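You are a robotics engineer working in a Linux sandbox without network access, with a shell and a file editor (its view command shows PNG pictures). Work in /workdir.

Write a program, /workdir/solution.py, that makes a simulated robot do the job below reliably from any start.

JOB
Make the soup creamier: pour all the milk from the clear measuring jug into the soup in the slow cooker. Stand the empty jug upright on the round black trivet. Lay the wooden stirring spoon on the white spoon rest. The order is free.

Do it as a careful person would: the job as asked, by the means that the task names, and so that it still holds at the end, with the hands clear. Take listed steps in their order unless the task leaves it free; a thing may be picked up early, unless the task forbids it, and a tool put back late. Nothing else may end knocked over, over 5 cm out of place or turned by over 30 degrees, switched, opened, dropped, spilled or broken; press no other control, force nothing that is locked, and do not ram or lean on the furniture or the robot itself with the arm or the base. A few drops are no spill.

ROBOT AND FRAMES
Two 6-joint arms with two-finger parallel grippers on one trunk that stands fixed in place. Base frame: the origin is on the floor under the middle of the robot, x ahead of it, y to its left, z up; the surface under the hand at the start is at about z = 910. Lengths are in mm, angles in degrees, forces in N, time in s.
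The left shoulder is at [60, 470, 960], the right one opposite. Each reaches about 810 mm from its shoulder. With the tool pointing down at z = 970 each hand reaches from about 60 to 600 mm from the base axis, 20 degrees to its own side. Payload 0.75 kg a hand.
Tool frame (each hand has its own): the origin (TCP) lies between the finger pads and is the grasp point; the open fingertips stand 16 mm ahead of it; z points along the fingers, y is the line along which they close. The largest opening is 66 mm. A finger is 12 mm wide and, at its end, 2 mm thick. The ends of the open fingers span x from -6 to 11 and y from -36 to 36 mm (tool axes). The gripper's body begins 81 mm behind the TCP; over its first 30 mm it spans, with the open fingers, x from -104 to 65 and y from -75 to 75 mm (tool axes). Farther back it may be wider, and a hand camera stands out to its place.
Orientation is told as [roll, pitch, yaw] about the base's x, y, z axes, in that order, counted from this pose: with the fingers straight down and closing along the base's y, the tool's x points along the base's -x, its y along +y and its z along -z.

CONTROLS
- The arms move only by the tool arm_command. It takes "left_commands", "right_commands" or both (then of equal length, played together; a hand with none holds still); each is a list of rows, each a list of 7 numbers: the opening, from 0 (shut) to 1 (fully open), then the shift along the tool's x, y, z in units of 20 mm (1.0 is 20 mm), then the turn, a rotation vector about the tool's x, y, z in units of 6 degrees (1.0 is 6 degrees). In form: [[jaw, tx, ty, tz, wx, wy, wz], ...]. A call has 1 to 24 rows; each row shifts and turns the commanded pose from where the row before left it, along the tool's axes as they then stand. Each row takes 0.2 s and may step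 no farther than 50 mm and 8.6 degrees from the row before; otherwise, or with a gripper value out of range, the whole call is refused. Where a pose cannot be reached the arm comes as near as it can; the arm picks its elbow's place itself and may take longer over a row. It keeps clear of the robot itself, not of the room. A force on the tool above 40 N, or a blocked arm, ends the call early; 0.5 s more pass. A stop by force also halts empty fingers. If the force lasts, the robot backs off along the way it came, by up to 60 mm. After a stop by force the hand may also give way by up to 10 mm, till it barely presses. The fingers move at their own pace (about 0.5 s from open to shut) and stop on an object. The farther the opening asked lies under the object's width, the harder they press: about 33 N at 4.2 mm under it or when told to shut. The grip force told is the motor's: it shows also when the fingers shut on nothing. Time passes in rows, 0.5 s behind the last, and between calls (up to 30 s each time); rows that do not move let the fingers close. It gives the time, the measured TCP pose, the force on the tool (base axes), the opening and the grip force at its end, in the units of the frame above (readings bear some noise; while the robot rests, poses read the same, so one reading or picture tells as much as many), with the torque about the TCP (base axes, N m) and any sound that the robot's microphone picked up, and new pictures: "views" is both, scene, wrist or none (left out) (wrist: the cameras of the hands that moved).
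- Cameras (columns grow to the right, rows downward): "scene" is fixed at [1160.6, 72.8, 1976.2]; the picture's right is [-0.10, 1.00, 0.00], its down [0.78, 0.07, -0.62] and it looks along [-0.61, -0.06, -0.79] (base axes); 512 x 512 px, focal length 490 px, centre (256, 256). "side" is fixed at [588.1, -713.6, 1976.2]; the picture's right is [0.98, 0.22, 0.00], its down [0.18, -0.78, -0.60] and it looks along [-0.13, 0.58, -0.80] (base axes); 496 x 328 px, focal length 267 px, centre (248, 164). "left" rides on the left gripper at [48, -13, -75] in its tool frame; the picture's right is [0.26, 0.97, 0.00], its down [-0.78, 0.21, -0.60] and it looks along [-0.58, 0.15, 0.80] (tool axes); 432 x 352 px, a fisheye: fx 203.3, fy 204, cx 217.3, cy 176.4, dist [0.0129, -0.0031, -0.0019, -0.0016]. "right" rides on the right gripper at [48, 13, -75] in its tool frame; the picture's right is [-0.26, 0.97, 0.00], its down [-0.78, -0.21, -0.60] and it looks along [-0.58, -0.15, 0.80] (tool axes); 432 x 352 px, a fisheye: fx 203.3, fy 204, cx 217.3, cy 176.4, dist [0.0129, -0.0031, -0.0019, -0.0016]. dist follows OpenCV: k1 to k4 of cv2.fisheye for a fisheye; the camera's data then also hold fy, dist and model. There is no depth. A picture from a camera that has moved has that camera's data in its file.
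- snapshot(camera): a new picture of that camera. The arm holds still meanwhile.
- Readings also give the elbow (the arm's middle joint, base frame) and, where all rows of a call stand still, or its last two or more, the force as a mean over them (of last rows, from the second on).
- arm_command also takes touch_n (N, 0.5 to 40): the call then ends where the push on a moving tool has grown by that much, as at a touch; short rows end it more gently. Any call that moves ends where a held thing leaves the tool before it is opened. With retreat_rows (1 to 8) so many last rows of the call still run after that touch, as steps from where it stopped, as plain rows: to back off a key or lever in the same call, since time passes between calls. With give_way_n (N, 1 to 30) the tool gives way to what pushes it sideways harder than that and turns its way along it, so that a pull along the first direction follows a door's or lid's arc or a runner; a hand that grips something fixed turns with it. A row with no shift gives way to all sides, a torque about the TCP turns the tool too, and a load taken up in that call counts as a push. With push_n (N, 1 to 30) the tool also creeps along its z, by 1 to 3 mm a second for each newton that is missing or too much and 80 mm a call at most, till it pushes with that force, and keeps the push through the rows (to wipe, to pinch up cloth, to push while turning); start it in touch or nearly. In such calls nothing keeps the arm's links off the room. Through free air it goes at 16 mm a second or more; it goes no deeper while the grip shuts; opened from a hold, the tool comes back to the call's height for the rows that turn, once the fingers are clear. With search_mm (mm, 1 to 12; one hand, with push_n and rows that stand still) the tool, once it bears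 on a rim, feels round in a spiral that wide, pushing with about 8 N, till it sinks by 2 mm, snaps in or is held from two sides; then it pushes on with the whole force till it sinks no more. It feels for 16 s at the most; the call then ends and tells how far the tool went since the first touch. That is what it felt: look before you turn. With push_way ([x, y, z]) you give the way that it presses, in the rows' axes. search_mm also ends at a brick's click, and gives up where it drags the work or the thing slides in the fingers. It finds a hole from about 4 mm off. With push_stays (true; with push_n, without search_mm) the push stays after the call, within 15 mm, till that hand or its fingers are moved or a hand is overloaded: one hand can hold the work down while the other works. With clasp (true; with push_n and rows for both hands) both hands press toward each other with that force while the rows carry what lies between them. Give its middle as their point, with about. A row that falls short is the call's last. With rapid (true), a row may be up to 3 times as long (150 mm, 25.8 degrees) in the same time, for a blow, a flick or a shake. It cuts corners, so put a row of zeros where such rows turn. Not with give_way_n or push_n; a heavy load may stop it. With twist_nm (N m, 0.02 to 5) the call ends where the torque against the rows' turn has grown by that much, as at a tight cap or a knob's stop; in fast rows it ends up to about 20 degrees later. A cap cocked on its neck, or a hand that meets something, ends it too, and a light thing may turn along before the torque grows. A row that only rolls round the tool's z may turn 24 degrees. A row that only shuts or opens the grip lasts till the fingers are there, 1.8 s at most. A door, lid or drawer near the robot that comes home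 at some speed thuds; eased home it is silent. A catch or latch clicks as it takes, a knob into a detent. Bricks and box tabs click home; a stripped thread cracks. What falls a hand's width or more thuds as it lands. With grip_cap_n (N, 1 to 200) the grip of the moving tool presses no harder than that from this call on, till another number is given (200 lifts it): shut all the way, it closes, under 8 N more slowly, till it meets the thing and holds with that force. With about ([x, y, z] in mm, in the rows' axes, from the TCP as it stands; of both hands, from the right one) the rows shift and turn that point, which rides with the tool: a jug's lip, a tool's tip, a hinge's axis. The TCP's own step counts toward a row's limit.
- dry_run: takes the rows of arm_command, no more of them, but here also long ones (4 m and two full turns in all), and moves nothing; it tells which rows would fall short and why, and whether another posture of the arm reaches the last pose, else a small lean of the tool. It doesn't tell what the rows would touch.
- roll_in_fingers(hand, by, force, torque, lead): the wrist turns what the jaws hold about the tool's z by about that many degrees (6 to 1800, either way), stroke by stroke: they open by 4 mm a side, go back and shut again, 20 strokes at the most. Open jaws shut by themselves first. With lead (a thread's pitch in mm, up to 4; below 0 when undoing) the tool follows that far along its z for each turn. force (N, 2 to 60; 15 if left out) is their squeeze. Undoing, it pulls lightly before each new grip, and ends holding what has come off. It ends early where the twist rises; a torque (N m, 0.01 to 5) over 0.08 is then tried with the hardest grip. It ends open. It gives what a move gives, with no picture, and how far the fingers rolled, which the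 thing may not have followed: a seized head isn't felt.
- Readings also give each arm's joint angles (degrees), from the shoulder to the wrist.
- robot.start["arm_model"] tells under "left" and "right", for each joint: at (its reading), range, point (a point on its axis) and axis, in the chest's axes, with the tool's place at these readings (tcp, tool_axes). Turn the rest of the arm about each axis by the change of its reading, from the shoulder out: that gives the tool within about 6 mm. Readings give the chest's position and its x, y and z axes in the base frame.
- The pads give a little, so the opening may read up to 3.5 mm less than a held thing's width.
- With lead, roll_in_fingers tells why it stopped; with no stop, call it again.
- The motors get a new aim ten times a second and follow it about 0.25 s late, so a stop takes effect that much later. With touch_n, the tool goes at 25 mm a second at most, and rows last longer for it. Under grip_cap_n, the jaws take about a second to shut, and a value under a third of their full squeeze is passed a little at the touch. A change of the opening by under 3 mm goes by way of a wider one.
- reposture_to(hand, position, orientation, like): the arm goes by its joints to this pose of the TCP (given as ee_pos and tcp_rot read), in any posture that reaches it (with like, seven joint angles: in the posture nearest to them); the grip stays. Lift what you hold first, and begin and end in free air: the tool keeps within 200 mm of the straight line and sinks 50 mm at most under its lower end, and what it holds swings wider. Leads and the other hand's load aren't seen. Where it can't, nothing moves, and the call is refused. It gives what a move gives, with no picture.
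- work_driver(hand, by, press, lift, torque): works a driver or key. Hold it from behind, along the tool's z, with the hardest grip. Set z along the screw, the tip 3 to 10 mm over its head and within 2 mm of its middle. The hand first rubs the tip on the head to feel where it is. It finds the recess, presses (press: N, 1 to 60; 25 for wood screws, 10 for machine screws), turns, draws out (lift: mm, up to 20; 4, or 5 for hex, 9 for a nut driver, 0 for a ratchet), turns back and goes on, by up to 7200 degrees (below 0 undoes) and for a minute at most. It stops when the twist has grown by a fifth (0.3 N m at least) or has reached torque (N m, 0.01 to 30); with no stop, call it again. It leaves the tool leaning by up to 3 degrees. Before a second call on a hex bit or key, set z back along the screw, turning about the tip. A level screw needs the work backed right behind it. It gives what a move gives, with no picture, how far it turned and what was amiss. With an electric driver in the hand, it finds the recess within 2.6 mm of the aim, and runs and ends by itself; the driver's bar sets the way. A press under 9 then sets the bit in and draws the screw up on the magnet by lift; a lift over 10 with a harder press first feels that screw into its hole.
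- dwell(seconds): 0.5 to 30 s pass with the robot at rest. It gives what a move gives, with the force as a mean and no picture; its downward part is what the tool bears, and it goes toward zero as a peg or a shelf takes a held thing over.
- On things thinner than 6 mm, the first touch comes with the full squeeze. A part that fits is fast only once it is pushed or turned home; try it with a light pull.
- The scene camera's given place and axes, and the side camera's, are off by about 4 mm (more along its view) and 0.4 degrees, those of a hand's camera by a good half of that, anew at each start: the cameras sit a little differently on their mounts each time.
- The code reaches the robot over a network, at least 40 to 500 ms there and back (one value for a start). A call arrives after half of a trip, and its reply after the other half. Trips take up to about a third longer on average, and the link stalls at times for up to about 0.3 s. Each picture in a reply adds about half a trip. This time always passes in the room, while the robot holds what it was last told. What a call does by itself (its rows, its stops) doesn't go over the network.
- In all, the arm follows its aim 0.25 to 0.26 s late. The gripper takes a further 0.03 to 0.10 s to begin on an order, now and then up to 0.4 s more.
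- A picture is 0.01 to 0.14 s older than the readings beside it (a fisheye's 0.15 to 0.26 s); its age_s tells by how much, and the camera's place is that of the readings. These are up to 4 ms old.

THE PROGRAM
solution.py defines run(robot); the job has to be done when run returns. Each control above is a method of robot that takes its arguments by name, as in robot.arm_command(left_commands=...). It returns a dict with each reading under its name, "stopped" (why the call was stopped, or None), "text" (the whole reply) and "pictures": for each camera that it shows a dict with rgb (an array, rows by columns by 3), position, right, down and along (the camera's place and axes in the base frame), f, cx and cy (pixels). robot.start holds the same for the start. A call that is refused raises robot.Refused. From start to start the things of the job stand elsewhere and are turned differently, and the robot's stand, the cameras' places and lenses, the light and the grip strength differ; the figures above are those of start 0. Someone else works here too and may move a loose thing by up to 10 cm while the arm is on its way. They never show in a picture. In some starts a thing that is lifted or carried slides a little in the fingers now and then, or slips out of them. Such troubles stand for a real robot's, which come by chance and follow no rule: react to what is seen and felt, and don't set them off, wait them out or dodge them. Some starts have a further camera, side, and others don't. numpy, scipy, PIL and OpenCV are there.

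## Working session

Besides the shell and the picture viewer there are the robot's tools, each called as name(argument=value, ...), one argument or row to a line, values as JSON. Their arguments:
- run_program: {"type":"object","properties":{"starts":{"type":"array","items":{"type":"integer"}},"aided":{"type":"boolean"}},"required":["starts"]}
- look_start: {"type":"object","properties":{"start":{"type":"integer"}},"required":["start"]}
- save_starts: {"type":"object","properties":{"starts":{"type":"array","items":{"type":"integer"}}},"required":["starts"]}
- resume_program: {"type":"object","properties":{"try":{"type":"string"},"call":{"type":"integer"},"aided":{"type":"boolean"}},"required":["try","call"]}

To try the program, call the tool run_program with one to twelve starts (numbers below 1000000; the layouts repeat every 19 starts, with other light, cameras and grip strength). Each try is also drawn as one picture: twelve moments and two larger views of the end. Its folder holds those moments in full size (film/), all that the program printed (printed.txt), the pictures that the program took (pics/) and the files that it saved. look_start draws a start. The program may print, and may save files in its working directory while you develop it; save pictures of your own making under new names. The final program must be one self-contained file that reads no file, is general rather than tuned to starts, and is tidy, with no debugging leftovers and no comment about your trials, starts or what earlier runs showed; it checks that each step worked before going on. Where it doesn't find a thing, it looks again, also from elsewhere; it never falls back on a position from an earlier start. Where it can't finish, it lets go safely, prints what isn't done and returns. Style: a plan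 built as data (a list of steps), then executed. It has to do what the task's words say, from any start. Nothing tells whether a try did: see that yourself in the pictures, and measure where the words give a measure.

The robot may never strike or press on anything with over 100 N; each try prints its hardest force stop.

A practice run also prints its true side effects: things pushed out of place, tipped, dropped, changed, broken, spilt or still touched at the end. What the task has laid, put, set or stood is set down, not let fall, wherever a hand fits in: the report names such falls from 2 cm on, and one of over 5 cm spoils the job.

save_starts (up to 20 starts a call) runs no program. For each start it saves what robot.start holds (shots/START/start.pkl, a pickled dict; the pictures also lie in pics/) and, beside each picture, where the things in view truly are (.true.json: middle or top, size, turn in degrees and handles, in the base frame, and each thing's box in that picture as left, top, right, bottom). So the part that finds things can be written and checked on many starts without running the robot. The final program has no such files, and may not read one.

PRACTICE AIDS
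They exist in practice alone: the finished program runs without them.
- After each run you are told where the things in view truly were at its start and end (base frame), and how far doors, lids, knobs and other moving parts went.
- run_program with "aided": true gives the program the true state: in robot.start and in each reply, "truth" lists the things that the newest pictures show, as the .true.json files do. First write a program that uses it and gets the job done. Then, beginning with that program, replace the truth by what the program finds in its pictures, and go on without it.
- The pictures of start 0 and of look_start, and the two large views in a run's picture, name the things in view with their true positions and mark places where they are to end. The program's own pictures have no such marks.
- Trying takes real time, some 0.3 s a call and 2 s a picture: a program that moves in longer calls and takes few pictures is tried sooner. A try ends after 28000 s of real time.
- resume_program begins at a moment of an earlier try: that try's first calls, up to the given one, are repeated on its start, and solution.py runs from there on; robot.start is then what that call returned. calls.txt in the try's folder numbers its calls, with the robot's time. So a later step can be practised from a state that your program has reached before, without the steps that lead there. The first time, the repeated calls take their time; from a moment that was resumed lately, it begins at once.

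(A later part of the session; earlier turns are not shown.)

```bash
cd /workdir && for s in 1 3; do echo "### $s"; grep -v SHORT runs/012_start$s/printed.txt | cut -c1-200 | grep -v '^   #\|lower t\|move t' | tr '\n' ';' | cut -c1-3500; echo; grep stopped runs/012_start$s/printed.txt | cut -c1-330; done
```

```text
### 1
== find_rest;== pick_up_spoon;   right grasped t 43 [ 452.1 -272.1  926.5] err [3.2 0.5 6.7] F [7.3, 3.3, 14.5] w 22.1 q [ 28.  18.  92.  -2.  67. 119.]  true [ 451. -300.  917.] yaw 90.0 tilt 4 z [909.0, 925.0] ;== lay_spoon;lay spoon: the spoon rest is no longer where it was;== draw_back;== find_rest;== pick_up_spoon;== lay_spoon;   SOUND heard: thud;lay spoon: the wooden spoon slipped out of the right hand;== draw_back;== find_rest;== pick_up_spoon;   right grasped t 2342 [ 484.8 -154.4  925.4] err [ 0.1 -2.  12.6] F [-2.9, -3.0, 10.1] w 22.2 q [37. 39. 57. -1. 85. 38.]  true [ 510. -154.  917.] yaw 180.0 tilt 2 z [909.0, 924.0] ;== lay_spoon;lay spoon: the right arm did not get there: stopped in row 2 (right hand): the force on the tool passed its limit at 40 N (the readings are from after the stop); the commanded pose is now the measured;== draw_back;== find_rest;== pick_up_spoon;== lay_spoon;   SOUND heard: thud;lay spoon: the wooden spoon slipped out of the right hand;== draw_back;== find_rest;== pick_up_spoon;   right grasped t 2768 [ 497.  -152.7  925.5] err [ 0.9  0.3 10.1] F [-14.7, -12.0, 0.1] w 22.3 q [36. 42. 51.  0. 89. 25.]  true [ 522. -146.  915.] yaw -168.0 tilt 180 z [908.0, 922.0] ;== lay_spoon;lay spoon: the spoon rest is no longer where it was;== draw_back;== put_spoon_back;   right released t 2832 [ 490.8 -148.   934. ] err [-2.2 -0.4 -4.9] F [-10.4, -7.0, -3.9] w 31.8 q [37. 45. 44. -2. 96. 26.]   ;      true [ 516. -142.  922.]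 yaw -168.0 tilt 171 z [904.0, 941.0];      true [ 516. -142.  915.] yaw -168.0 tilt 180 z [908.0, 922.0];== park;== find_crock;== pick_up_jug;   left grasped t 3129 [ 429.   307.4 1000.2] err [-0.5  0.5 -0.2] F [-7.7, 6.9, 3.9] w 8.2 q [  44.   -6.  139. -107.   47.  135.]  true [430. 202. 983.] yaw 90.0 tilt 1 z [909.0, 1056.0] ;== pour_milk;== stand_jug;stand jug: something is in the jug's way;== draw_back;== find_crock;== pick_up_jug;== pour_milk;== stand_jug;stand jug: something is in the jug's way;== draw_back;== find_crock;== pick_up_jug;== pour_milk;== stand_jug;stand jug: something is in the jug's way;== draw_back;== find_crock;== pick_up_jug;== pour_milk;== stand_jug;stand jug: something is in the jug's way;== draw_back;== find_crock;== pick_up_jug;== pour_milk;== stand_jug;stand jug: something is in the jug's way;== draw_back;== put_jug_back;   left released t 3392 [431.  306.2 994.8] err [-2.6  2.3  2.6] F [1.2, -1.1, 5.2] w 37.9 q [  44.   -4.  139. -111.   48.  140.]   ;      true [439.7 201.  984. ] yaw 93.0 tilt 3 z [907.0, 1061.0];      true [440.7 197.  983. ] yaw 93.0 tilt 1 z [909.0, 1057.0];== park;NOT DONE: lay the spoon on the spoon rest.;NOT DONE: pour the milk into the soup and stand the jug on the trivet.;

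   right move t 2288 [ 489.3 -142.1 1047.2] err [0. 0. 0.] F [-3.9, -2.7, -2.4] w 0.1 q [ 36.  49.  14.   5. 115.  33.] stopped in row 2 (right hand): the held thing left the tool; the commanded pose is now the measured one  
   right move t 2360 [ 602.8 -340.1  948.4] err [0. 0. 0.] F [10.7, 2.4, 3.1] w 22.0 q [ 14.  50.  32.  -0. 100. -80.] stopped in row 2 (right hand): the force on the tool passed its limit at 40 N (the readings are from after the stop); the commanded pose is now the measured one true [ 599. -313.  937.] yaw -86.0 tilt 5 z [923.0
lay spoon: the right arm did not get there: stopped in row 2 (right hand): the force on the tool passed its limit at 40 N (the readings are from after the stop); the commanded pose is now the measured one
   right move t 2716 [ 496.4 -148.4 1047. ] err [0. 0. 0.] F [-0.2, 0.0, 1.0] w 0.1 q [ 36.  50.  12.   2. 115.  28.] stopped in row 1 (right hand): the held thing left the tool; the commanded pose is now the measured one  
### 3
== find_rest;== pick_up_spoon;   right grasped t 49 [ 349.  -270.8  928.6] err [1.9 0.2 6.6] F [1.3, 0.5, 12.5] w 22.5 q [ 34.   2. 114.   2.  60. 125.]  true [ 350. -300.  917.] yaw 90.0 tilt 4 z [909.0, 925.0] ;== lay_spoon;lay spoon: the spoon rest is not to be found;== draw_back;== find_rest;== pick_up_spoon;== lay_spoon;lay spoon: the spoon rest is not to be found;== draw_back;== find_rest;== pick_up_spoon;== lay_spoon;lay spoon: the spoon rest is not to be found;== draw_back;== find_rest;== pick_up_spoon;== lay_spoon;lay spoon: the spoon rest is not to be found;== draw_back;== find_rest;== pick_up_spoon;== lay_spoon;lay spoon: the spoon rest is not to be found;== draw_back;== put_spoon_back;put spoon back: the right arm did not get there: stopped in row 3 (right hand): the force on the tool passed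 its limit at 40 N (the readings are from after the stop); the commanded pose is now the mea;== find_crock;== pick_up_jug;   left grasped t 269 [ 329.   299.8 1005. ] err [-1.9  2.  -0.4] F [-4.2, 9.1, 3.9] w 8.5 q [ 66. -16. 148. -90.  63. 129.]  true [330. 200. 983.] yaw 90.0 tilt 0 z [909.0, 1056.0] ;== pour_milk;== stand_jug;stand jug: the trivet is not to be found;== draw_back;== find_crock;== pick_up_jug;== pour_milk;== stand_jug;stand jug: the trivet is not to be found;== draw_back;== find_crock;== pick_up_jug;== pour_milk;== stand_jug;stand jug: the trivet is not to be found;== draw_back;== find_crock;== pick_up_jug;== pour_milk;== stand_jug;stand jug: the trivet is not to be found;== draw_back;== find_crock;== pick_up_jug;== pour_milk;== stand_jug;stand jug: the trivet is not to be found;== draw_back;== put_jug_back;   left released t 394 [ 334.   300.9 1004.1] err [1.2 1.7 7. ] F [2.7, 2.1, 1.6] w 38.4 q [ 65. -16. 149. -93.  62. 132.]   ;      true [339.5 200.  983. ] yaw 92.0 tilt 2 z [908.0, 1058.0];      true [339.5 198.  983. ] yaw 92.0 tilt 1 z [909.0, 1057.0];== park;NOT DONE: lay the spoon on the spoon rest.;NOT DONE: pour the milk into the soup and stand the jug on the trivet.;

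   right move t 229 [ 508.9 -355.4 1146.7] err [0. 0. 0.] F [14.8, 3.9, 11.0] w 22.1 q [ 15.  32.  24.  -2. 123. -77.] stopped in row 3 (right hand): the force on the tool passed its limit at 40 N (the readings are from after the stop); the commanded pose is now the measured one true [ 506. -330. 1135.] yaw -87.0 tilt 5 z [1124.
put spoon back: the right arm did not get there: stopped in row 3 (right hand): the force on the tool passed its limit at 40 N (the readings are from after the stop); the commanded pose is now the measured one
```

```bash
cd /workdir && for s in 7 17 10; do echo "### $s"; grep -v SHORT runs/012_start$s/printed.txt | sed -n '/== pour_milk/,$p' | grep -v 'search\|trivet' | cut -c1-215 | sed 's/q \[.*\]  true/true/' ; done; echo; grep -v SHORT runs/012_start1/printed.txt | sed -n '/== pour_milk/,$p' | head -32 | grep -v 'search\|trivet' | cut -c1-215
```

```text
### 7
== pour_milk
   left move t 172 [ 488.9  440.  1274.6] err [-2.7 -1.3 -6.4] F [-11.6, 2.3, -11.9] w 7.9 true [ 514.3  344.7 1246. ] yaw 108.0 tilt 9 z [1158.0, 1334.0] 
   left move t 183 [ 614.8  380.9 1349. ] err [ 1.7 -1.5 -8.5] F [-19.3, 7.6, -19.2] w 5.9 true [ 607.2  346.1 1270. ] yaw 95.0 tilt 63 z [1157.0, 1383.0] 
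   left move t 195 [ 631.7  251.6 1330.1] err [ 14.3  -5.8 -25.6] F [22.9, -10.0, 11.6] w 5.4 true [ 655.2  302.  1263. ] yaw -121.0 tilt 106 z [1158.0, 1369.0] 
   left move t 200 [ 630.9  251.7 1330.9] err [ 13.5  -5.7 -24.8] F [18.5, -8.6, 7.6] w 5.4 true [ 654.4  300.9 1264. ] yaw -122.0 tilt 106 z [1158.0, 1369.0] 
   left move t 209 [ 517.9  431.7 1268.4] err [  7.4  -2.6 -12.6] F [14.7, -5.4, 9.0] w 5.0 true [ 542.2  334.  1243. ] yaw 112.0 tilt 4 z [1164.0, 1322.0] 
== stand_jug
   right move t 214 [ 326.5 -268.1 1225.3] err [-2.6 -3.5 -0.9] F [-7.6, -4.6, -9.7] w 66.0 q [ 22. -20.  87.  25.  83. -38.]   
   left move t 226 [ 456.1    6.  1073. ] err [ 1.2 -1.   0. ] F [-0.2, -1.9, 4.3] w 5.0 true [ 393.4  -82.4 1043. ] yaw 62.0 tilt 3 z [964.0, 1121.0] 
   #31 right track measuring jug (empty) [391.9 -88.  967.4  61.3  -0.5  -2. ] merit 0.63 fit 0.63 shown 0.97 col 1.00 true [ 391.2  -81.2 1038. ] yaw 61.0 tilt 2 z [961.0, 1114.0]
   #32 right track measuring jug (empty) [407.3 -76.9 986.   60.7  -1.6  -1.5] merit 0.52 fit 0.52 shown 0.96 col 1.00 true [ 407.2  -69.2 1056. ] yaw 61.0 tilt 1 z [982.0, 1130.0]
   lower to 1012.8
   left lower t 244 [ 471.    20.3 1081.9] err [  4.1  -4.4 -21.8] F [9.3, -14.8, -2.5] w 5.0 true [ 407.2  -68.2 1055. ] yaw 61.0 tilt 2 z [981.0, 1130.0] 
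   left lower t 246 [ 470.9   20.7 1081. ] err [  4.   -4.  -18.7] F [9.5, -12.6, -1.4] w 5.0 true [ 406.2  -68.2 1054. ] yaw 61.0 tilt 2 z [979.0, 1129.0] 
   left lower t 247 [ 470.4   21.3 1079. ] err [  3.5  -3.4 -16.7] F [7.1, -12.2, -0.4] w 5.0 true [ 406.2  -67.2 1053. ] yaw 61.0 tilt 2 z [977.0, 1128.0] 
   left lower t 248 [ 469.7   21.5 1078.1] err [  2.8  -3.2 -13.6] F [5.6, -9.2, 0.0] w 5.0 true [ 405.2  -67.2 1052. ] yaw 61.0 tilt 2 z [976.0, 1128.0] 
   left lower t 249 [ 469.5   21.9 1075.9] err [  2.6  -2.8 -11.8] F [5.4, -8.2, 1.7] w 5.0 true [ 405.2  -67.2 1050. ] yaw 61.0 tilt 2 z [974.0, 1126.0] 
   left lower t 250 [ 469.2   21.9 1075.6] err [ 2.3 -2.8 -8.1] F [4.1, -5.9, 1.7] w 5.0 true [ 405.2  -67.2 1049. ] yaw 61.0 tilt 3 z [973.0, 1126.0] 
   left lower t 251 [ 468.9   22.6 1073.5] err [  2.   -2.1 -15.2] F [-0.6, 1.6, -3.6] w 5.0 true [ 404.2  -66.2 1047. ] yaw 61.0 tilt 2 z [972.0, 1123.0] 
stand jug: something is in the jug's way
== draw_back
   right move t 258 [ 302.3 -318.1 1295.8] err [-2.3 -1.1  0.7] F [-7.2, 0.8, -14.2] w 66.0 q [ 11. -20.  71.  32. 100. -40.]   
   right move t 261 [ 300.3 -469.3 1164.1] err [-0.6  0.6  5.7] F [1.0, 1.0, 4.5] w 66.0 q [ -0. -20.  90.   0. 109.  -0.]   
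== find_crock
== pick_up_jug
== pour_milk
== stand_jug
   right move t 269 [ 326.2 -268.1 1226.2] err [-2.7 -3.5 -0.4] F [-6.4, -3.6, -7.3] w 66.0 q [ 23. -20.  87.  25.  83. -38.]   
   left move t 276 [ 455.3    4.5 1072.9] err [ 1.1 -1.3 -0.1] F [-0.7, -2.4, 4.6] w 5.0 true [ 392.4  -83.4 1043. ] yaw 62.0 tilt 3 z [964.0, 1121.0] 
   #38 right track measuring jug (empty) [392.  -88.3 966.7  61.3  -0.5  -1.9] merit 0.63 fit 0.63 shown 0.97 col 1.00 true [ 391.2  -81.2 1037. ] yaw 61.0 tilt 2 z [961.0, 1114.0]
   #39 right track measuring jug (empty) [407.8 -78.4 987.3  61.5  -1.1  -0.7] merit 0.55 fit 0.55 shown 0.97 col 1.00 true [ 408.2  -70.2 1057. ] yaw 61.0 tilt 1 z [983.0, 1131.0]
   #40 right track measuring jug (empty) [406.2 -73.4 978.   61.4  -0.9  -0.4] merit 0.57 fit 0.57 shown 0.97 col 1.00 true [ 406.2  -67.2 1049. ] yaw 61.0 tilt 1 z [975.0, 1123.0]
   lower to 1006.0
   left lower t 305 [ 471.1   19.6 1075.8] err [ 1.6 -0.8 -1.7] F [-1.4, 5.0, 2.3] w 5.0 true [ 407.2  -68.2 1049. ] yaw 61.0 tilt 1 z [974.0, 1123.0] 
   left lower t 306 [ 471.9   18.7 1073.6] err [ 2.4 -1.7  0.1] F [1.3, -1.1, 4.0] w 5.0 true [ 407.2  -69.2 1047. ] yaw 61.0 tilt 1 z [973.0, 1121.0] 
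   left lower t 307 [ 470.9   19.9 1069.9] err [ 1.4 -0.5  0.4] F [1.6, -0.1, 4.6] w 5.0 true [ 407.2  -68.2 1043. ] yaw 61.0 tilt 1 z [969.0, 1116.0] 
   left lower t 308 [ 471.1   19.6 1065.9] err [ 1.6 -0.8  0.4] F [0.6, -1.2, 5.0] w 5.0 true [ 407.2  -68.2 1038. ] yaw 61.0 tilt 1 z [964.0, 1112.0] 
   left lower t 310 [ 471.3   19.2 1062.2] err [ 1.8 -1.2  0.7] F [1.2, -1.1, 4.0] w 5.0 true [ 407.2  -69.2 1035. ] yaw 61.0 tilt 1 z [961.0, 1108.0] 
   left lower t 311 [ 470.8   19.6 1058.2] err [ 1.3 -0.8  0.7] F [1.8, -0.8, 3.8] w 5.0 true [ 406.2  -68.2 1031. ] yaw 61.0 tilt 1 z [957.0, 1104.0] 
   left lower t 312 [ 471.2   19.  1053.4] err [ 1.7 -1.4 -0.1] F [1.9, -1.1, 4.0] w 5.0 true [ 406.2  -69.2 1026. ] yaw 61.0 tilt 1 z [952.0, 1099.0] 
   left lower t 313 [ 471.    18.9 1049.8] err [ 1.5 -1.5  0.3] F [1.5, -1.5, 4.6] w 5.0 true [ 406.2  -69.2 1022. ] yaw 61.0 tilt 1 z [948.0, 1096.0] 
   left lower t 314 [ 470.9   18.5 1045.3] err [ 1.4 -1.9 -0.2] F [1.1, -1.0, 4.7] w 5.0 true [ 406.2  -69.2 1017. ] yaw 61.0 tilt 1 z [944.0, 1091.0] 
   left lower t 315 [ 471.    18.3 1041.8] err [ 1.5 -2.1  0.3] F [2.0, -1.1, 4.0] w 5.0 true [ 406.2  -69.2 1014. ] yaw 61.0 tilt 1 z [940.0, 1087.0] 
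   left lower t 316 [ 470.5   19.1 1038.1] err [ 1.  -1.3  0.6] F [0.7, -1.1, 5.3] w 5.0 true [ 405.2  -69.2 1010. ] yaw 61.0 tilt 1 z [936.0, 1083.0] 
   left lower t 318 [ 470.9   18.4 1033.9] err [ 1.4 -2.   0.4] F [2.0, -0.7, 4.3] w 5.0 true [ 405.2  -69.2 1006. ] yaw 61.0 tilt 1 z [932.0, 1079.0] 
   left lower t 319 [ 471.    18.6 1029.9] err [ 1.5 -1.8  0.4] F [2.2, -0.4, 4.9] w 5.0 true [ 405.2  -69.2 1002. ] yaw 61.0 tilt 1 z [928.0, 1075.0] 
   left lower t 320 [ 471.2   18.8 1029.4] err [ 1.7 -1.6  3.9] F [1.6, -0.6, 5.2] w 5.0 true [ 405.2  -69.2 1002. ] yaw 61.0 tilt 1 z [928.0, 1076.0] 
   left lower t 321 [ 471.6   19.  1028.5] err [ 2.1 -1.4  7. ] F [3.0, -1.6, 7.6] w 5.0 true [ 406.2  -69.2 1002. ] yaw 61.0 tilt 1 z [927.0, 1077.0] 
   left lower t 322 [ 471.9   20.3 1027. ] err [ 2.4 -0.1  0.5] F [0.3, 2.1, 2.5] w 5.0 true [ 406.2  -68.2 1002. ] yaw 61.0 tilt 2 z [926.0, 1078.0] 
   left released t 325 [ 472.2   20.5 1027.6] err [2.7 0.1 1.1] F [0.3, 1.2, 1.8] w 38.1 q [  56.   22.   95. -107.   28.  120.]   
      true [ 406.2  -68.2 1002. ] yaw 61.0 tilt 2 z [926.0, 1078.0]
      true [ 405.2  -72.2 1001. ] yaw 61.0 tilt 0 z [928.0, 1075.0]
   left move t 329 [ 434.5   39.5 1008.3] err [  4.6  -2.3 -18.2] F [10.1, -13.9, -4.8] w 38.1 q [  59.   17.  105. -110.   31.  124.]   
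   left move t 336 [ 298.6  467.  1157.3] err [-2.2 -2.9 -0.9] F [-9.1, -1.3, -10.8] w 65.9 q [  1. -20.  92.   0. 108.   1.]   
== check_jug
== park
   right move t 345 [ 300.2 -467.8 1163.5] err [-0.7  2.1  5.1] F [-0.5, 1.1, 5.2] w 66.0 q [  0. -20.  90.   0. 109.  -0.]   
== check_spoon
   right move t 348 [ 429.5 -309.7 1151.6] err [-2.7 -1.3  1.1] F [-9.4, -5.9, -6.0] w 66.0 q [28. -1. 76. -9. 88. 27.]   
   #43 right spot wooden spoon [ 513.4 -277.8  933.   -77.7   -5.2   -2. ] merit 0.93 fit 0.93 shown 1.00 col 0.88 true [ 518. -284.  935.] yaw -75.0 tilt 5 z [925.0, 944.0]
   #43 right track spoon rest [ 516.5 -308.3  916.8  -75.3   -0.2    0.6] merit 0.73 fit 0.87 shown 0.50 col 0.60 true [ 523. -301.  925.] yaw -77.0 tilt 7 z [904.0, 945.0]
== park
   right move t 354 [ 305.6 -467.5 1157.7] err [ 4.7  2.4 -0.7] F [10.5, 0.9, 7.9] w 66.0 q [  1. -18.  90.  -0. 109.   1.]   
Done: lay the spoon on the spoon rest.
### 17
== pour_milk
   left move t 134 [ 483.4  453.3 1275.5] err [-0.6 -1.7 -5.5] F [-10.9, 0.9, -12.7] w 9.3 true [ 523.9  370.3 1238. ] yaw 115.0 tilt 10 z [1148.0, 1328.0] 
   left move t 144 [ 617.8  392.3 1350.7] err [ 1.7 -2.5 -6.8] F [-11.1, 2.9, -10.5] w 9.0 true [ 625.9  367.1 1266. ] yaw 98.0 tilt 67 z [1154.0, 1377.0] 
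   left move t 155 [ 636.8  264.1 1330.8] err [ 14.3  -5.8 -24.9] F [22.0, -9.4, 9.9] w 8.6 true [ 674.2  314.  1259. ] yaw -121.0 tilt 108 z [1152.0, 1367.0] 
   left move t 160 [ 635.6  263.8 1331.1] err [ 13.1  -6.1 -24.6] F [19.3, -6.5, 8.7] w 8.6 true [ 673.2  313.  1260. ] yaw -121.0 tilt 108 z [1152.0, 1367.0] 
   left move t 168 [ 518.8  441.  1269.4] err [  6.4  -3.7 -11.6] F [14.6, -5.2, 7.6] w 8.6 true [ 559.7  356.2 1235. ] yaw 114.0 tilt 8 z [1149.0, 1321.0] 
== stand_jug
   right move t 172 [ 330.  -252.5 1228.5] err [-3.4  0.8 -1.5] F [-8.7, -5.4, -10.9] w 66.0 q [ 26. -18.  85.  23.  82. -36.]   
   left move t 183 [ 457.4    1.5 1071.8] err [ 1.4  0.3 -1.2] F [-0.8, -2.0, 4.7] w 8.6 true [ 419.9  -83.6 1035. ] yaw 64.0 tilt 9 z [947.0, 1123.0] 
   #31 right track measuring jug (empty) [415.4 -82.8 962.   63.5   4.5  -5.9] merit 0.68 fit 0.68 shown 1.00 col 1.00 true [ 416.9  -84.6 1033. ] yaw 64.0 tilt 8 z [946.0, 1119.0]
   #32 right track measuring jug (empty) [408.5 -82.5 984.2  62.9  -0.6   1.1] merit 0.54 fit 0.54 shown 1.00 col 1.00 true [ 418.9  -78.6 1054. ] yaw 64.0 tilt 1 z [979.0, 1129.0]
   lower to 1009.3
   left lower t 196 [ 460.     8.9 1083.3] err [  1.5  -3.3 -24.1] F [8.5, -15.9, -2.0] w 8.6 true [ 418.9  -78.6 1057. ] yaw 64.0 tilt 2 z [981.0, 1133.0] 
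   left lower t 197 [ 459.8    9.4 1081.5] err [  1.3  -2.8 -21.9] F [8.2, -14.7, -1.9] w 8.6 true [ 418.9  -78.6 1055. ] yaw 64.0 tilt 2 z [979.0, 1131.0] 
   left lower t 198 [ 459.7    9.7 1080. ] err [  1.2  -2.5 -19.4] F [5.5, -10.4, -3.8] w 8.6 true [ 418.9  -77.6 1054. ] yaw 64.0 tilt 3 z [978.0, 1131.0] 
   left lower t 199 [ 459.3   10.5 1078.3] err [  0.8  -1.7 -17.1] F [6.2, -11.8, 0.0] w 8.6 true [ 418.9  -77.6 1052. ] yaw 64.0 tilt 3 z [976.0, 1129.0] 
   left lower t 200 [ 459.3   10.7 1077.6] err [  0.8  -1.5 -13.8] F [4.4, -9.7, 0.2] w 8.6 true [ 418.9  -76.6 1052. ] yaw 64.0 tilt 3 z [975.0, 1129.0] 
   left lower t 201 [ 459.6   10.8 1077.6] err [ 1.1 -1.4 -9.8] F [3.6, -7.7, 2.8] w 8.6 true [ 418.9  -77.6 1052. ] yaw 64.0 tilt 3 z [974.0, 1130.0] 
   left lower t 202 [ 459.2   11.4 1076.1] err [ 0.7 -0.8 -7.3] F [2.6, -6.4, 2.3] w 8.6 true [ 418.9  -76.6 1051. ] yaw 64.0 tilt 3 z [973.0, 1129.0] 
   left lower t 202 [ 459.    11.7 1073.9] err [ 0.5 -0.5 -5.5] F [3.2, -3.1, 2.6] w 8.6 true [ 418.9  -76.6 1049. ] yaw 64.0 tilt 4 z [970.0, 1127.0] 
   left lower t 203 [ 458.7   11.9 1072.6] err [ 0.2 -0.3 -2.8] F [0.4, -1.4, 4.2] w 8.6 true [ 418.9  -76.6 1048. ] yaw 64.0 tilt 4 z [969.0, 1127.0] 
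   left lower t 204 [ 458.7   12.1 1068.9] err [ 0.2 -0.1 -2.5] F [0.2, -1.3, 3.2] w 8.6 true [ 417.9  -76.6 1044. ] yaw 64.0 tilt 4 z [965.0, 1123.0] 
   left lower t 205 [ 458.    12.2 1065. ] err [-0.5 -0.  -2.4] F [1.0, -3.0, 4.1] w 8.6 true [ 417.9  -75.6 1040. ] yaw 64.0 tilt 4 z [961.0, 1119.0] 
   left lower t 206 [ 458.    11.8 1061.6] err [-0.5 -0.4 -1.8] F [0.4, -1.4, 4.4] w 8.6 true [ 417.9  -76.6 1037. ] yaw 64.0 tilt 4 z [958.0, 1116.0] 
   left lower t 207 [ 458.2   11.4 1057.4] err [-0.3 -0.8 -2. ] F [1.7, -0.4, 4.4] w 8.6 true [ 417.9  -76.6 1033. ] yaw 64.0 tilt 4 z [954.0, 1112.0] 
   left lower t 208 [ 457.5   11.3 1052.6] err [-1.  -0.9 -2.8] F [1.0, -0.1, 4.6] w 8.6 true [ 416.9  -76.6 1028. ] yaw 64.0 tilt 4 z [949.0, 1107.0] 
   left lower t 208 [ 457.5   10.8 1049.5] err [-1.  -1.4 -1.9] F [1.9, 0.3, 4.5] w 8.6 true [ 416.9  -76.6 1025. ] yaw 64.0 tilt 4 z [946.0, 1104.0] 
   left lower t 209 [ 457.7   10.6 1044.3] err [-0.8 -1.6 -3.1] F [0.8, -0.2, 3.8] w 8.6 true [ 416.9  -76.6 1020. ] yaw 64.0 tilt 4 z [941.0, 1099.0] 
   left lower t 210 [ 457.2   11.  1041.2] err [-1.3 -1.2 -2.2] F [1.2, -0.8, 4.1] w 8.6 true [ 416.6  -76.5 1017. ] yaw 63.0 tilt 4 z [938.0, 1095.0] 
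   left lower t 211 [ 457.6   10.6 1038.1] err [-0.9 -1.6 -1.3] F [2.5, -0.5, 4.8] w 8.6 true [ 416.9  -77.6 1013. ] yaw 64.0 tilt 4 z [935.0, 1092.0] 
   left lower t 212 [ 457.    10.5 1033.7] err [-1.5 -1.7 -1.7] F [2.3, -1.2, 4.9] w 8.6 true [ 415.6  -76.5 1009. ] yaw 63.0 tilt 4 z [930.0, 1088.0] 
   left lower t 213 [ 456.3   11.3 1029.5] err [-2.2 -0.9 -1.9] F [1.6, -1.6, 4.9] w 8.6 true [ 415.6  -76.5 1005. ] yaw 63.0 tilt 4 z [926.0, 1084.0] 
   left lower t 214 [ 456.6   10.9 1027.7] err [-1.9 -1.3  0.3] F [1.8, -1.5, 6.1] w 8.7 true [ 415.6  -76.5 1004. ] yaw 63.0 tilt 4 z [924.0, 1083.0] 
   left lower t 214 [ 457.2   11.8 1026.2] err [-1.3 -0.4  2.8] F [2.0, -0.9, 6.0] w 8.6 true [ 415.6  -75.5 1004. ] yaw 63.0 tilt 4 z [924.0, 1084.0] 
   left lower t 215 [ 458.    13.  1024.5] err [-0.5  0.8  5.1] F [2.1, -0.5, 7.5] w 8.6 true [ 416.6  -74.5 1004. ] yaw 63.0 tilt 5 z [922.0, 1086.0] 
   left lower t 216 [ 458.3   13.4 1023.8] err [-0.2  1.2  8.4] F [1.5, -0.7, 9.2] w 8.6 true [ 416.6  -74.5 1004. ] yaw 63.0 tilt 6 z [922.0, 1086.0] 
   left lower t 217 [ 459.2   15.  1022.2] err [0.7 2.8 1.8] F [-3.4, 8.0, 3.2] w 8.6 true [ 417.9  -73.6 1004. ] yaw 64.0 tilt 6 z [921.0, 1088.0] 
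   left released t 220 [ 460.1   16.  1021.8] err [1.6 3.8 1.4] F [-1.2, 1.5, -1.6] w 38.4 q [  57.   21.   97. -109.   28.  130.]   
      true [ 417.9  -73.6 1004. ] yaw 64.0 tilt 6 z [921.0, 1088.0]
      true [ 416.6  -83.5 1001. ] yaw 63.0 tilt 0 z [929.0, 1074.0]
   left move t 223 [ 420.9   32.8 1000.9] err [  1.2  -2.3 -19.5] F [9.0, -12.8, -4.9] w 38.4 q [  60.   17.  107. -113.   31.  134.]   
   left move t 229 [ 297.8  468.5 1156.5] err [-2.8 -1.  -1.7] F [-8.1, -1.9, -10.6] w 65.3 q [  0. -20.  92.   0. 108.   0.]   
== check_jug
== park
   right move t 237 [ 297.6 -467.  1162.9] err [-2.6  2.6  4.8] F [0.5, 0.4, 5.9] w 66.0 q [  0. -20.  91.   0. 109.   0.]   
== check_spoon
   right move t 239 [ 412.4 -349.3 1160.8] err [-5.7 -1.3 -0.9] F [-11.7, -6.8, -10.9] w 66.0 q [23. -7. 81. -8. 88. 22.]   
   #35 right spot wooden spoon [ 497.8 -313.2  941.1  -81.    -2.6    2.4] merit 0.93 fit 0.93 shown 1.00 col 0.86 true [ 518. -326.  932.] yaw -79.0 tilt 5 z [919.0, 944.0]
   #35 right track spoon rest [ 495.7 -353.   932.3  -82.7   -1.8    2.4] merit 0.71 fit 0.88 shown 0.48 col 0.60 true [ 521. -344.  925.] yaw -81.0 tilt 7 z [904.0, 945.0]
== park
   right move t 244 [ 302.8 -467.6 1157.7] err [ 2.6  2.  -0.4] F [13.0, 0.8, 9.3] w 66.0 q [  0. -19.  91.   0. 109.   1.]   
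Done: lay the spoon on the spoon rest.
### 10
== pour_milk
   left move t 124 [ 362.2  242.1 1274.7] err [ 0.7 -1.6 -6.3] F [-0.5, -2.6, -3.0] w 9.6 true [ 437.   291.6 1251. ] yaw -142.0 tilt 3 z [1173.0, 1328.0] 
   left move t 134 [ 506.4  212.5 1350.9] err [ 0.4 -1.4 -6.6] F [-13.6, 4.0, -14.0] w 9.5 true [ 524.   235.1 1267. ] yaw -120.0 tilt 57 z [1151.0, 1383.0] 
   left move t 145 [ 598.7  305.7 1336.7] err [ 12.4  -4.2 -19. ] F [19.1, -5.6, 10.2] w 8.4 true [ 582.8  235.  1272. ] yaw 89.0 tilt 100 z [1173.0, 1370.0] 
   left move t 150 [ 598.4  306.3 1336.3] err [ 12.1  -3.6 -19.4] F [15.4, -3.9, 6.9] w 8.4 true [ 582.  235. 1271.] yaw 90.0 tilt 100 z [1172.0, 1370.0] 
   left move t 158 [ 401.7  231.4 1272.1] err [ 7.1 -2.2 -8.9] F [13.7, -0.6, 8.0] w 7.9 true [ 475.9  280.4 1246. ] yaw -148.0 tilt 6 z [1165.0, 1328.0] 
== stand_jug
   right move t 163 [ 290.3 -213.4 1224.1] err [-2.5 -2.6 -3.4] F [-8.2, -7.3, -12.7] w 65.9 q [ 39. -20.  88.  16.  77. -24.]   
   left move t 172 [ 283.8  -46.5 1071.4] err [ 0.1  0.3 -1.6] F [-0.7, -1.9, 4.4] w 6.3 true [ 359.  -46. 1041.] yaw 180.0 tilt 7 z [958.0, 1124.0] 
   #31 right track measuring jug (empty) [369.9 -47.3 964.8 179.2   3.4  -3.8] merit 0.72 fit 0.72 shown 1.00 col 1.00 true [ 358.  -47. 1039.] yaw 180.0 tilt 6 z [957.0, 1121.0]
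   #32 right track measuring jug (empty) [378.8 -37.3 973.3 179.5  -0.5   0.1] merit 0.73 fit 0.73 shown 1.00 col 1.00 true [ 372.  -33. 1048.] yaw 180.0 tilt 2 z [972.0, 1124.0]
   lower to 1017.6
   left lower t 186 [ 300.3  -29.7 1089.7] err [  3.8  -2.1 -20. ] F [9.2, -12.8, -1.9] w 6.3 true [ 373.  -33. 1050.] yaw 180.0 tilt 1 z [976.0, 1125.0] 
   left lower t 186 [ 300.4  -29.4 1089.3] err [  3.9  -1.8 -16.4] F [8.0, -10.9, 1.5] w 6.3 true [ 373.  -33. 1050.] yaw 180.0 tilt 1 z [976.0, 1124.0] 
   left lower t 187 [ 300.1  -28.4 1087.3] err [  3.6  -0.8 -14.4] F [7.2, -8.3, 0.9] w 6.3 true [ 372.  -32. 1048.] yaw 180.0 tilt 1 z [975.0, 1122.0] 
   left lower t 188 [ 299.4  -27.9 1086.4] err [  2.9  -0.3 -11.3] F [5.2, -6.7, 2.1] w 6.3 true [ 371.  -32. 1047.] yaw 180.0 tilt 0 z [974.0, 1121.0] 
   left lower t 189 [ 299.3  -27.5 1085.7] err [ 2.8  0.1 -8. ] F [3.5, -4.9, 3.5] w 6.3 true [ 371.  -31. 1047.] yaw 180.0 tilt 0 z [974.0, 1120.0] 
   left lower t 190 [ 298.4  -27.  1085.4] err [ 1.9  0.6 -4.3] F [2.0, -3.4, 3.8] w 6.3 true [ 370.   -32.2 1046. ] yaw 179.0 tilt 0 z [974.0, 1119.0] 
   left lower t 190 [ 298.4  -26.9 1082.9] err [ 1.9  0.7 -2.8] F [1.0, -3.4, 5.3] w 6.3 true [ 369.   -32.2 1044. ] yaw 179.0 tilt 0 z [971.0, 1117.0] 
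   left lower t 191 [ 298.2  -26.7 1079.6] err [ 1.7  0.9 -2.1] F [0.4, -3.9, 5.4] w 6.3 true [ 369.   -31.2 1040. ] yaw 179.0 tilt 0 z [968.0, 1113.0] 
   left lower t 192 [ 298.1  -26.5 1074.6] err [ 1.6  1.1 -3.1] F [1.5, -2.1, 5.8] w 6.3 true [ 369.   -31.2 1035. ] yaw 179.0 tilt 0 z [963.0, 1108.0] 
   left lower t 193 [ 298.2  -27.  1070.7] err [ 1.7  0.6 -3. ] F [1.4, -2.3, 4.3] w 6.3 true [ 369.   -32.2 1032. ] yaw 179.0 tilt 0 z [959.0, 1104.0] 
   left lower t 194 [ 298.3  -26.7 1067. ] err [ 1.8  0.9 -2.7] F [2.0, -2.2, 4.8] w 6.3 true [ 368.   -32.2 1028. ] yaw 179.0 tilt 0 z [955.0, 1101.0] 
   left lower t 195 [ 298.7  -27.4 1062.5] err [ 2.2  0.2 -3.2] F [0.6, -1.9, 6.2] w 6.3 true [ 368.   -32.2 1023. ] yaw 179.0 tilt 0 z [950.0, 1096.0] 
   left lower t 196 [ 298.5  -27.  1059.3] err [ 2.   0.6 -2.4] F [1.3, -2.8, 5.3] w 6.3 true [ 368.   -32.2 1020. ] yaw 179.0 tilt 0 z [947.0, 1093.0] 
   left lower t 196 [ 298.2  -26.7 1054.7] err [ 1.7  0.9 -3. ] F [1.5, -2.6, 5.1] w 6.3 true [ 367.   -32.2 1015. ] yaw 179.0 tilt 0 z [942.0, 1088.0] 
   left lower t 197 [ 297.8  -26.5 1050.1] err [ 1.3  1.1 -3.6] F [1.5, -3.3, 5.1] w 6.3 true [ 366.   -32.5 1010. ] yaw 178.0 tilt 0 z [937.0, 1083.0] 
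   left lower t 198 [ 298.1  -26.9 1046.7] err [ 1.6  0.7 -3. ] F [0.7, -3.4, 5.9] w 6.3 true [ 366.   -32.5 1007. ] yaw 178.0 tilt 0 z [934.0, 1080.0] 
   left lower t 199 [ 298.2  -27.3 1042.8] err [ 1.7  0.3 -2.9] F [1.2, -2.2, 5.2] w 6.3 true [ 366.   -33.5 1003. ] yaw 178.0 tilt 0 z [930.0, 1076.0] 
   left lower t 200 [ 298.4  -27.2 1040.6] err [ 1.9  0.4 -1.1] F [0.5, -2.3, 5.8] w 6.3 true [ 366.   -33.5 1001. ] yaw 178.0 tilt 0 z [928.0, 1075.0] 
   left lower t 201 [ 297.8  -26.8 1039.9] err [1.3 0.8 2.2] F [0.8, -2.8, 8.3] w 6.3 true [ 366.   -33.5 1001. ] yaw 178.0 tilt 1 z [927.0, 1075.0] 
   left lower t 201 [ 298.   -27.2 1039.7] err [1.5 0.4 6. ] F [1.9, -1.8, 10.4] w 6.3 true [ 365.   -33.5 1001. ] yaw 178.0 tilt 1 z [927.0, 1076.0] 
   left lower t 202 [ 297.2  -27.4 1039.2] err [0.7 0.2 0.5] F [-1.5, -1.2, 4.9] w 6.3 true [ 365.   -34.5 1002. ] yaw 178.0 tilt 2 z [926.0, 1077.0] 
   left released t 204 [ 297.   -26.8 1037.1] err [ 0.5  0.8 -1.6] F [0.0, -0.7, 5.8] w 38.1 q [  52.   14.  110.  119.   43. -131.]   
      true [ 365.   -34.5 1002. ] yaw 178.0 tilt 2 z [926.0, 1077.0]
      true [ 366.   -34.5 1001. ] yaw 178.0 tilt 1 z [928.0, 1075.0]
   left move t 207 [ 298.1   15.  1022. ] err [  2.6  -2.4 -16.7] F [8.8, -12.4, -5.4] w 38.1 q [  48.   11.  118.  117.   47. -132.]   
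   left move t 213 [ 298.7  468.3 1156. ] err [-1.6 -1.3 -2.2] F [-9.1, -1.7, -11.8] w 66.2 q [  0. -20.  92.   0. 108.  -0.]   
== check_jug
== park
   right move t 220 [ 298.1 -467.8 1159.7] err [-2.1  2.9  1.3] F [-4.6, 0.1, -3.4] w 65.9 q [  0. -20.  91.   0. 109.  -1.]   
== check_spoon
   right move t 222 [ 375.4 -337.7 1148. ] err [-4.  -1.6 -1.9] F [-10.5, -6.4, -10.5] w 65.9 q [ 28. -13.  89.  -9.  86.  27.]   
   #35 right spot wooden spoon [ 470.7 -358.7  933.6   92.6    3.5    1. ] merit 0.95 fit 0.95 shown 1.00 col 0.93 true [ 468. -349.  931.] yaw 91.0 tilt 4 z [917.0, 946.0]
   #35 right track spoon rest [ 462.9 -333.1  918.3   92.5    2.8    1.2] merit 0.65 fit 0.76 shown 0.51 col 0.80 true [ 458. -333.  925.] yaw 86.0 tilt 3 z [908.0, 942.0]
== park
   right move t 226 [ 306.8 -469.7 1155.2] err [ 6.6  1.  -3.2] F [12.5, 1.1, 9.0] w 65.9 q [  0. -18.  90.  -0. 108.   0.]   
Done: lay the spoon on the spoon rest.

== pour_milk
   left move t 3140 [ 517.   475.9 1274.4] err [-2.9 -2.4 -6.6] F [-14.0, 2.8, -12.6] w 8.3 q [ 15. -11.  89. -56.  50.  56.]  true [ 560.6  391.6 1241. ] yaw 118.0 tilt 11 z [1151.0, 1332.0] 
   left move t 3149 [ 632.4  432.4 1352. ] err [ 0.5 -2.6 -5.5] F [-18.4, 3.8, -15.9] w 8.2 q [ 15.  16.  43. -47.  52. -21.]  true [ 637.7  404.3 1270. ] yaw 101.0 tilt 66 z [1158.0, 1381.0] 
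   left move t 3160 [ 661.1  305.5 1329.1] err [ 14.1  -5.3 -26.6] F [26.0, -8.0, 12.7] w 8.0 q [  15.   16.   56.    1.   17. -105.]  true [ 690.5  353.9 1257. ] yaw -113.0 tilt 109 z [1147.0, 1367.0] 
   left move t 3165 [ 660.2  305.7 1329.9] err [ 13.2  -5.1 -25.8] F [18.3, -6.0, 6.9] w 8.0 q [  15.   16.   56.    1.   17. -106.]  true [ 689.5  353.9 1258. ] yaw -113.0 tilt 109 z [1148.0, 1367.0] 
   left move t 3174 [ 531.6  473.4 1267. ] err [  6.7  -3.7 -14. ] F [16.5, -6.3, 7.3] w 8.0 q [ 15.  -8.  87. -56.  50.  57.]  true [ 575.6  388.6 1237. ] yaw 118.0 tilt 9 z [1149.0, 1324.0] 
== stand_jug
   right move t 3178 [ 380.3 -215.4 1224.6] err [-2.1 -5.4 -2.7] F [-11.4, -7.5, -12.2] w 66.1 q [ 28.  -7.  75.  23.  80. -34.]   
   left move t 3188 [ 513.1   37.  1073.5] err [-0.6 -1.5  0.5] F [-0.2, -1.9, 4.9] w 8.0 q [ 53.  22.  85. -90.  31.  98.]  true [ 481.2  -56.2 1044. ] yaw 70.0 tilt 10 z [955.0, 1133.0] 
   #60 right track measuring jug (empty) [496.  -63.3 948.6  67.    1.1  -7.1] merit 0.65 fit 0.65 shown 1.00 col 1.00 true [ 481.   -54.1 1038. ] yaw 69.0 tilt 9 z [950.0, 1126.0]
   #61 right track measuring jug (empty) [473.3 -48.4 966.4  67.3  -4.9  -0.6] merit 0.52 fit 0.52 shown 1.00 col 1.00 true [ 466.   -32.1 1054. ] yaw 69.0 tilt 2 z [978.0, 1129.0]
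   lower to 1004.4
   left lower t 3202 [ 502.5   63.5 1074.9] err [  2.1  -4.3 -20.6] F [10.8, -14.1, -0.8] w 8.0 q [ 51.  16.  92. -83.  26.  99.]  true [ 467.   -31.1 1054. ] yaw 69.0 tilt 2 z [979.0, 1130.0] 
   left lower t 3202 [ 502.3   64.6 1072.9] err [  1.9  -3.2 -18.6] F [10.3, -12.0, -1.2] w 8.0 q [ 51.  16.  92. -84.  26. 101.]  true [ 466.   -31.1 1053. ] yaw 69.0 tilt 2 z [977.0, 1128.0] 
   left lower t 3203 [ 501.7   65.5 1069.9] err [  1.3  -2.3 -17.6] F [11.0, -11.7, -1.5] w 8.0 q [ 51.  16.  93. -86.  26. 102.]  true [ 466.   -30.1 1050. ] yaw 69.0 tilt 2 z [973.0, 1126.0] 
   left lower t 3204 [ 501.7   65.6 1069.9] err [  1.3  -2.2 -13.6] F [7.9, -9.7, -0.6] w 8.0 q [ 51.  16.  93. -87.  26. 104.]  true [ 466.   -30.1 1050. ] yaw 69.0 tilt 3 z [973.0, 1127.0] 
   left lower t 3205 [ 500.9   65.9 1068. ] err [  0.5  -1.9 -11.5] F [5.5, -9.4, 0.6] w 8.0 q [ 51.  16.  94. -89.  26. 106.]  true [ 465.   -30.1 1049. ] yaw 69.0 tilt 3 z [971.0, 1126.0] 
   left lower t 3205 [ 500.4   66.4 1065.9] err [-0.  -1.4 -9.6] F [3.8, -8.5, 0.9] w 8.0 q [ 51.  16.  94. -90.  26. 107.]  true [ 464.   -30.1 1046. ] yaw 69.0 tilt 3 z [969.0, 1124.0] 
   left lower t 3206 [ 500.1   66.6 1064.4] err [-0.3 -1.2 -7.1] F [4.7, -6.7, 2.0] w 8.0 q [ 51.  16.  95. -92.  26. 109.]  true [ 464.   -30.1 1045. ] yaw 69.0 tilt 4 z [967.0, 1123.0] 
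   left lower t 3207 [ 500.    66.7 1064. ] err [-0.4 -1.1 -3.5] F [2.6, -2.9, 2.1] w 8.0 q [ 51.  16.  95. -93.  26. 110.]  true [ 463.8  -30.  1045. ] yaw 68.0 tilt 4 z [967.0, 1124.0] 
   left lower t 3208 [ 499.5   67.4 1062.1] err [ -0.9  -0.4 -10.4] F [-2.6, 3.3, -2.9] w 8.0 q [ 51.  16.  95. -92.  26. 109.]  true [ 463.   -29.1 1043. ] yaw 69.0 tilt 3 z [965.0, 1120.0] 
stand jug: something is in the jug's way
== draw_back
   right move t 3213 [ 361.8 -263.  1288.1] err [ 3.9 -0.6 -8.2] F [-2.8, 0.1, -12.5] w 66.1 q [ 20.  -7.  60.  27.  96. -34.]   
   right move t 3216 [ 303.4 -470.9 1154.3] err [ 3.1 -0.7 -3.8] F [10.3, 0.6, 8.3] w 66.1 q [ -1. -19.  91.   1. 108.  -1.]   
```

```bash
cd /workdir && grep -c SHORT runs/01[012]*/printed.txt; grep -h SHORT runs/01[01]*/printed.txt runs/012_start{7,17,10,3,5,1}/printed.txt | cut -c1-330 | head -20; grep -n -m6 -i "reach" runs/012_start5/calls.txt | cut -c1-400; sed -n '60,66p' runs/012_start5/calls.txt | cut -c1-300; cat dev/kin.py | head -60
```

```text
runs/010_start5/printed.txt:0
runs/010_start7/printed.txt:0
runs/011_start5/printed.txt:0
runs/011_start7/printed.txt:0
runs/012_start1/printed.txt:6
runs/012_start10/printed.txt:0
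runs/012_start17/printed.txt:0
runs/012_start3/printed.txt:1
runs/012_start5/printed.txt:17
runs/012_start7/printed.txt:0
   SHORT ['right hand out of reach, approached as far as the arm can: row 3 (row 3: joint 5 at its end (1 is at the shoulder); short by 8.0 mm and 0.0 degrees)']
   SHORT ['right hand out of reach, approached as far as the arm can: row 1 (row 1: the arm is stretched; short by 10.0 mm and 1.0 degrees)']
   SHORT ['right hand out of reach, approached as far as the arm can: row 1 (row 1: the arm is stretched; short by 10.0 mm and 4.0 degrees)']
   SHORT ['right hand out of reach, approached as far as the arm can: row 1 (row 1: the arm is stretched; short by 9.0 mm and 4.0 degrees)']
   SHORT ['right hand out of reach, approached as far as the arm can: row 1 (row 1: the arm is stretched; short by 10.0 mm and 4.0 degrees)']
   SHORT ['right hand out of reach, approached as far as the arm can: row 1 (row 1: the arm is stretched; short by 16.0 mm and 4.0 degrees)']
   SHORT ['right hand out of reach, approached as far as the arm can: row 1 (row 1: the arm is stretched; short by 11.0 mm and 3.0 degrees)']
   SHORT ['right hand out of reach, approached as far as the arm can: row 1 (row 1: the arm is stretched; short by 14.0 mm and 5.0 degrees)']
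   SHORT ['right hand out of reach, approached as far as the arm can: row 1 (row 1: the arm is stretched; short by 13.0 mm and 4.0 degrees)']
   SHORT ['right hand out of reach, approached as far as the arm can: row 1 (row 1: the arm is stretched; short by 14.0 mm and 3.0 degrees)']
   SHORT ['right hand out of reach, approached as far as the arm can: row 1 (row 1: the arm is stretched; short by 11.0 mm and 3.0 degrees)']
   SHORT ['right hand out of reach, approached as far as the arm can: row 1 (row 1: the arm is stretched; short by 10.0 mm and 3.0 degrees)']
   SHORT ['right hand out of reach, approached as far as the arm can: row 1 (row 1: the arm is stretched; short by 17.0 mm and 5.0 degrees)']
   SHORT ['right hand out of reach, approached as far as the arm can: row 1 (row 1: the arm is stretched; short by 18.0 mm and 5.0 degrees)']
   SHORT ['right hand out of reach, approached as far as the arm can: row 1 (row 1: the arm is stretched; short by 16.0 mm and 5.0 degrees)']
   SHORT ['right hand out of reach, approached as far as the arm can: row 1 (row 1: the arm is stretched; short by 17.0 mm and 4.0 degrees)']
   SHORT ['right hand out of reach, approached as far as the arm can: row 1 (row 1: the arm is stretched; short by 16.0 mm and 4.0 degrees)']
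   SHORT ['right hand out of reach, approached as far as the arm can: row 10 (row 10: the arm is stretched; short by 6.0 mm and 0.0 degrees)']
   SHORT ['right hand out of reach, approached as far as the arm can: row 1 (row 1: the arm is stretched; short by 14.0 mm and 0.0 degrees)']
   SHORT ['right hand out of reach, approached as far as the arm can: row 1 (row 1: the arm is stretched; short by 13.0 mm and 0.0 degrees)']
60 74.4 s arm_command
61 75.2 s arm_command
62 76.0 s arm_command
63 76.8 s arm_command
64 77.6 s arm_command
65 78.4 s arm_command
66 79.2 s arm_command
from base import *
M=np.array([[0,0,1.],[0,1,0],[-1,0,0]])
UP,FO,HA=305.8,300.,199.7
def ik(h,p,R,near=None):
    S=np.array([60,470 if h=='left' else -470,960.]); w=p-HA*R[:,2]-S
    a=np.degrees(np.arctan2(w[1],w[0])); r=np.hypot(w[0],w[1]); d=np.linalg.norm(w)
    c=(UP**2+FO**2-d*d)/(2*UP*FO)
    if abs(c)>1: return None
    inner=np.degrees(np.arccos(c)); q3=191.31-inner
    el=np.degrees(np.arctan2(w[2],r)+np.arccos((UP**2+d*d-FO**2)/(2*UP*d))); q2=90-el-11.31
    W=(RZ(a)@RY(q2+q3-90)).T@R@M.T
    q5=np.degrees(np.arccos(np.clip(W[0,0],-1,1))); q4=np.degrees(np.arctan2(W[1,0],-W[2,0])); q6=np.degrees(np.arctan2(W[0,1],W[0,2]))
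    A=np.array([a,q2,q3,q4,q5,q6]); B=np.array([a,q2,q3,q4+180,-q5,q6+180])
    if near is None: return A
    for X in(A,B): X[[3,5]]=near[[3,5]]+(X[[3,5]]-near[[3,5]]+180)%360-180
    return A if abs(A-near).sum()<abs(B-near).sum() else B
def fk(h,q):
    S=np.array([60,470 if h=='left' else -470,960.])
    E=S+RZ(q[0])@RY(q[1]+11.31)@[0,0,UP]; F=RZ(q[0])@RY(q[1]+q[2]-90); W=E+F@[FO,0,0]
    R=F@RX(q[3])@RY(q[4])@RX(q[5])@M
    return W+HA*R[:,2],R
def canon(h,q):
    q=np.delete(np.array(q,float),2)
    return q*([-1,1,1,-1,1,-1] if h=='left' else 1)
```

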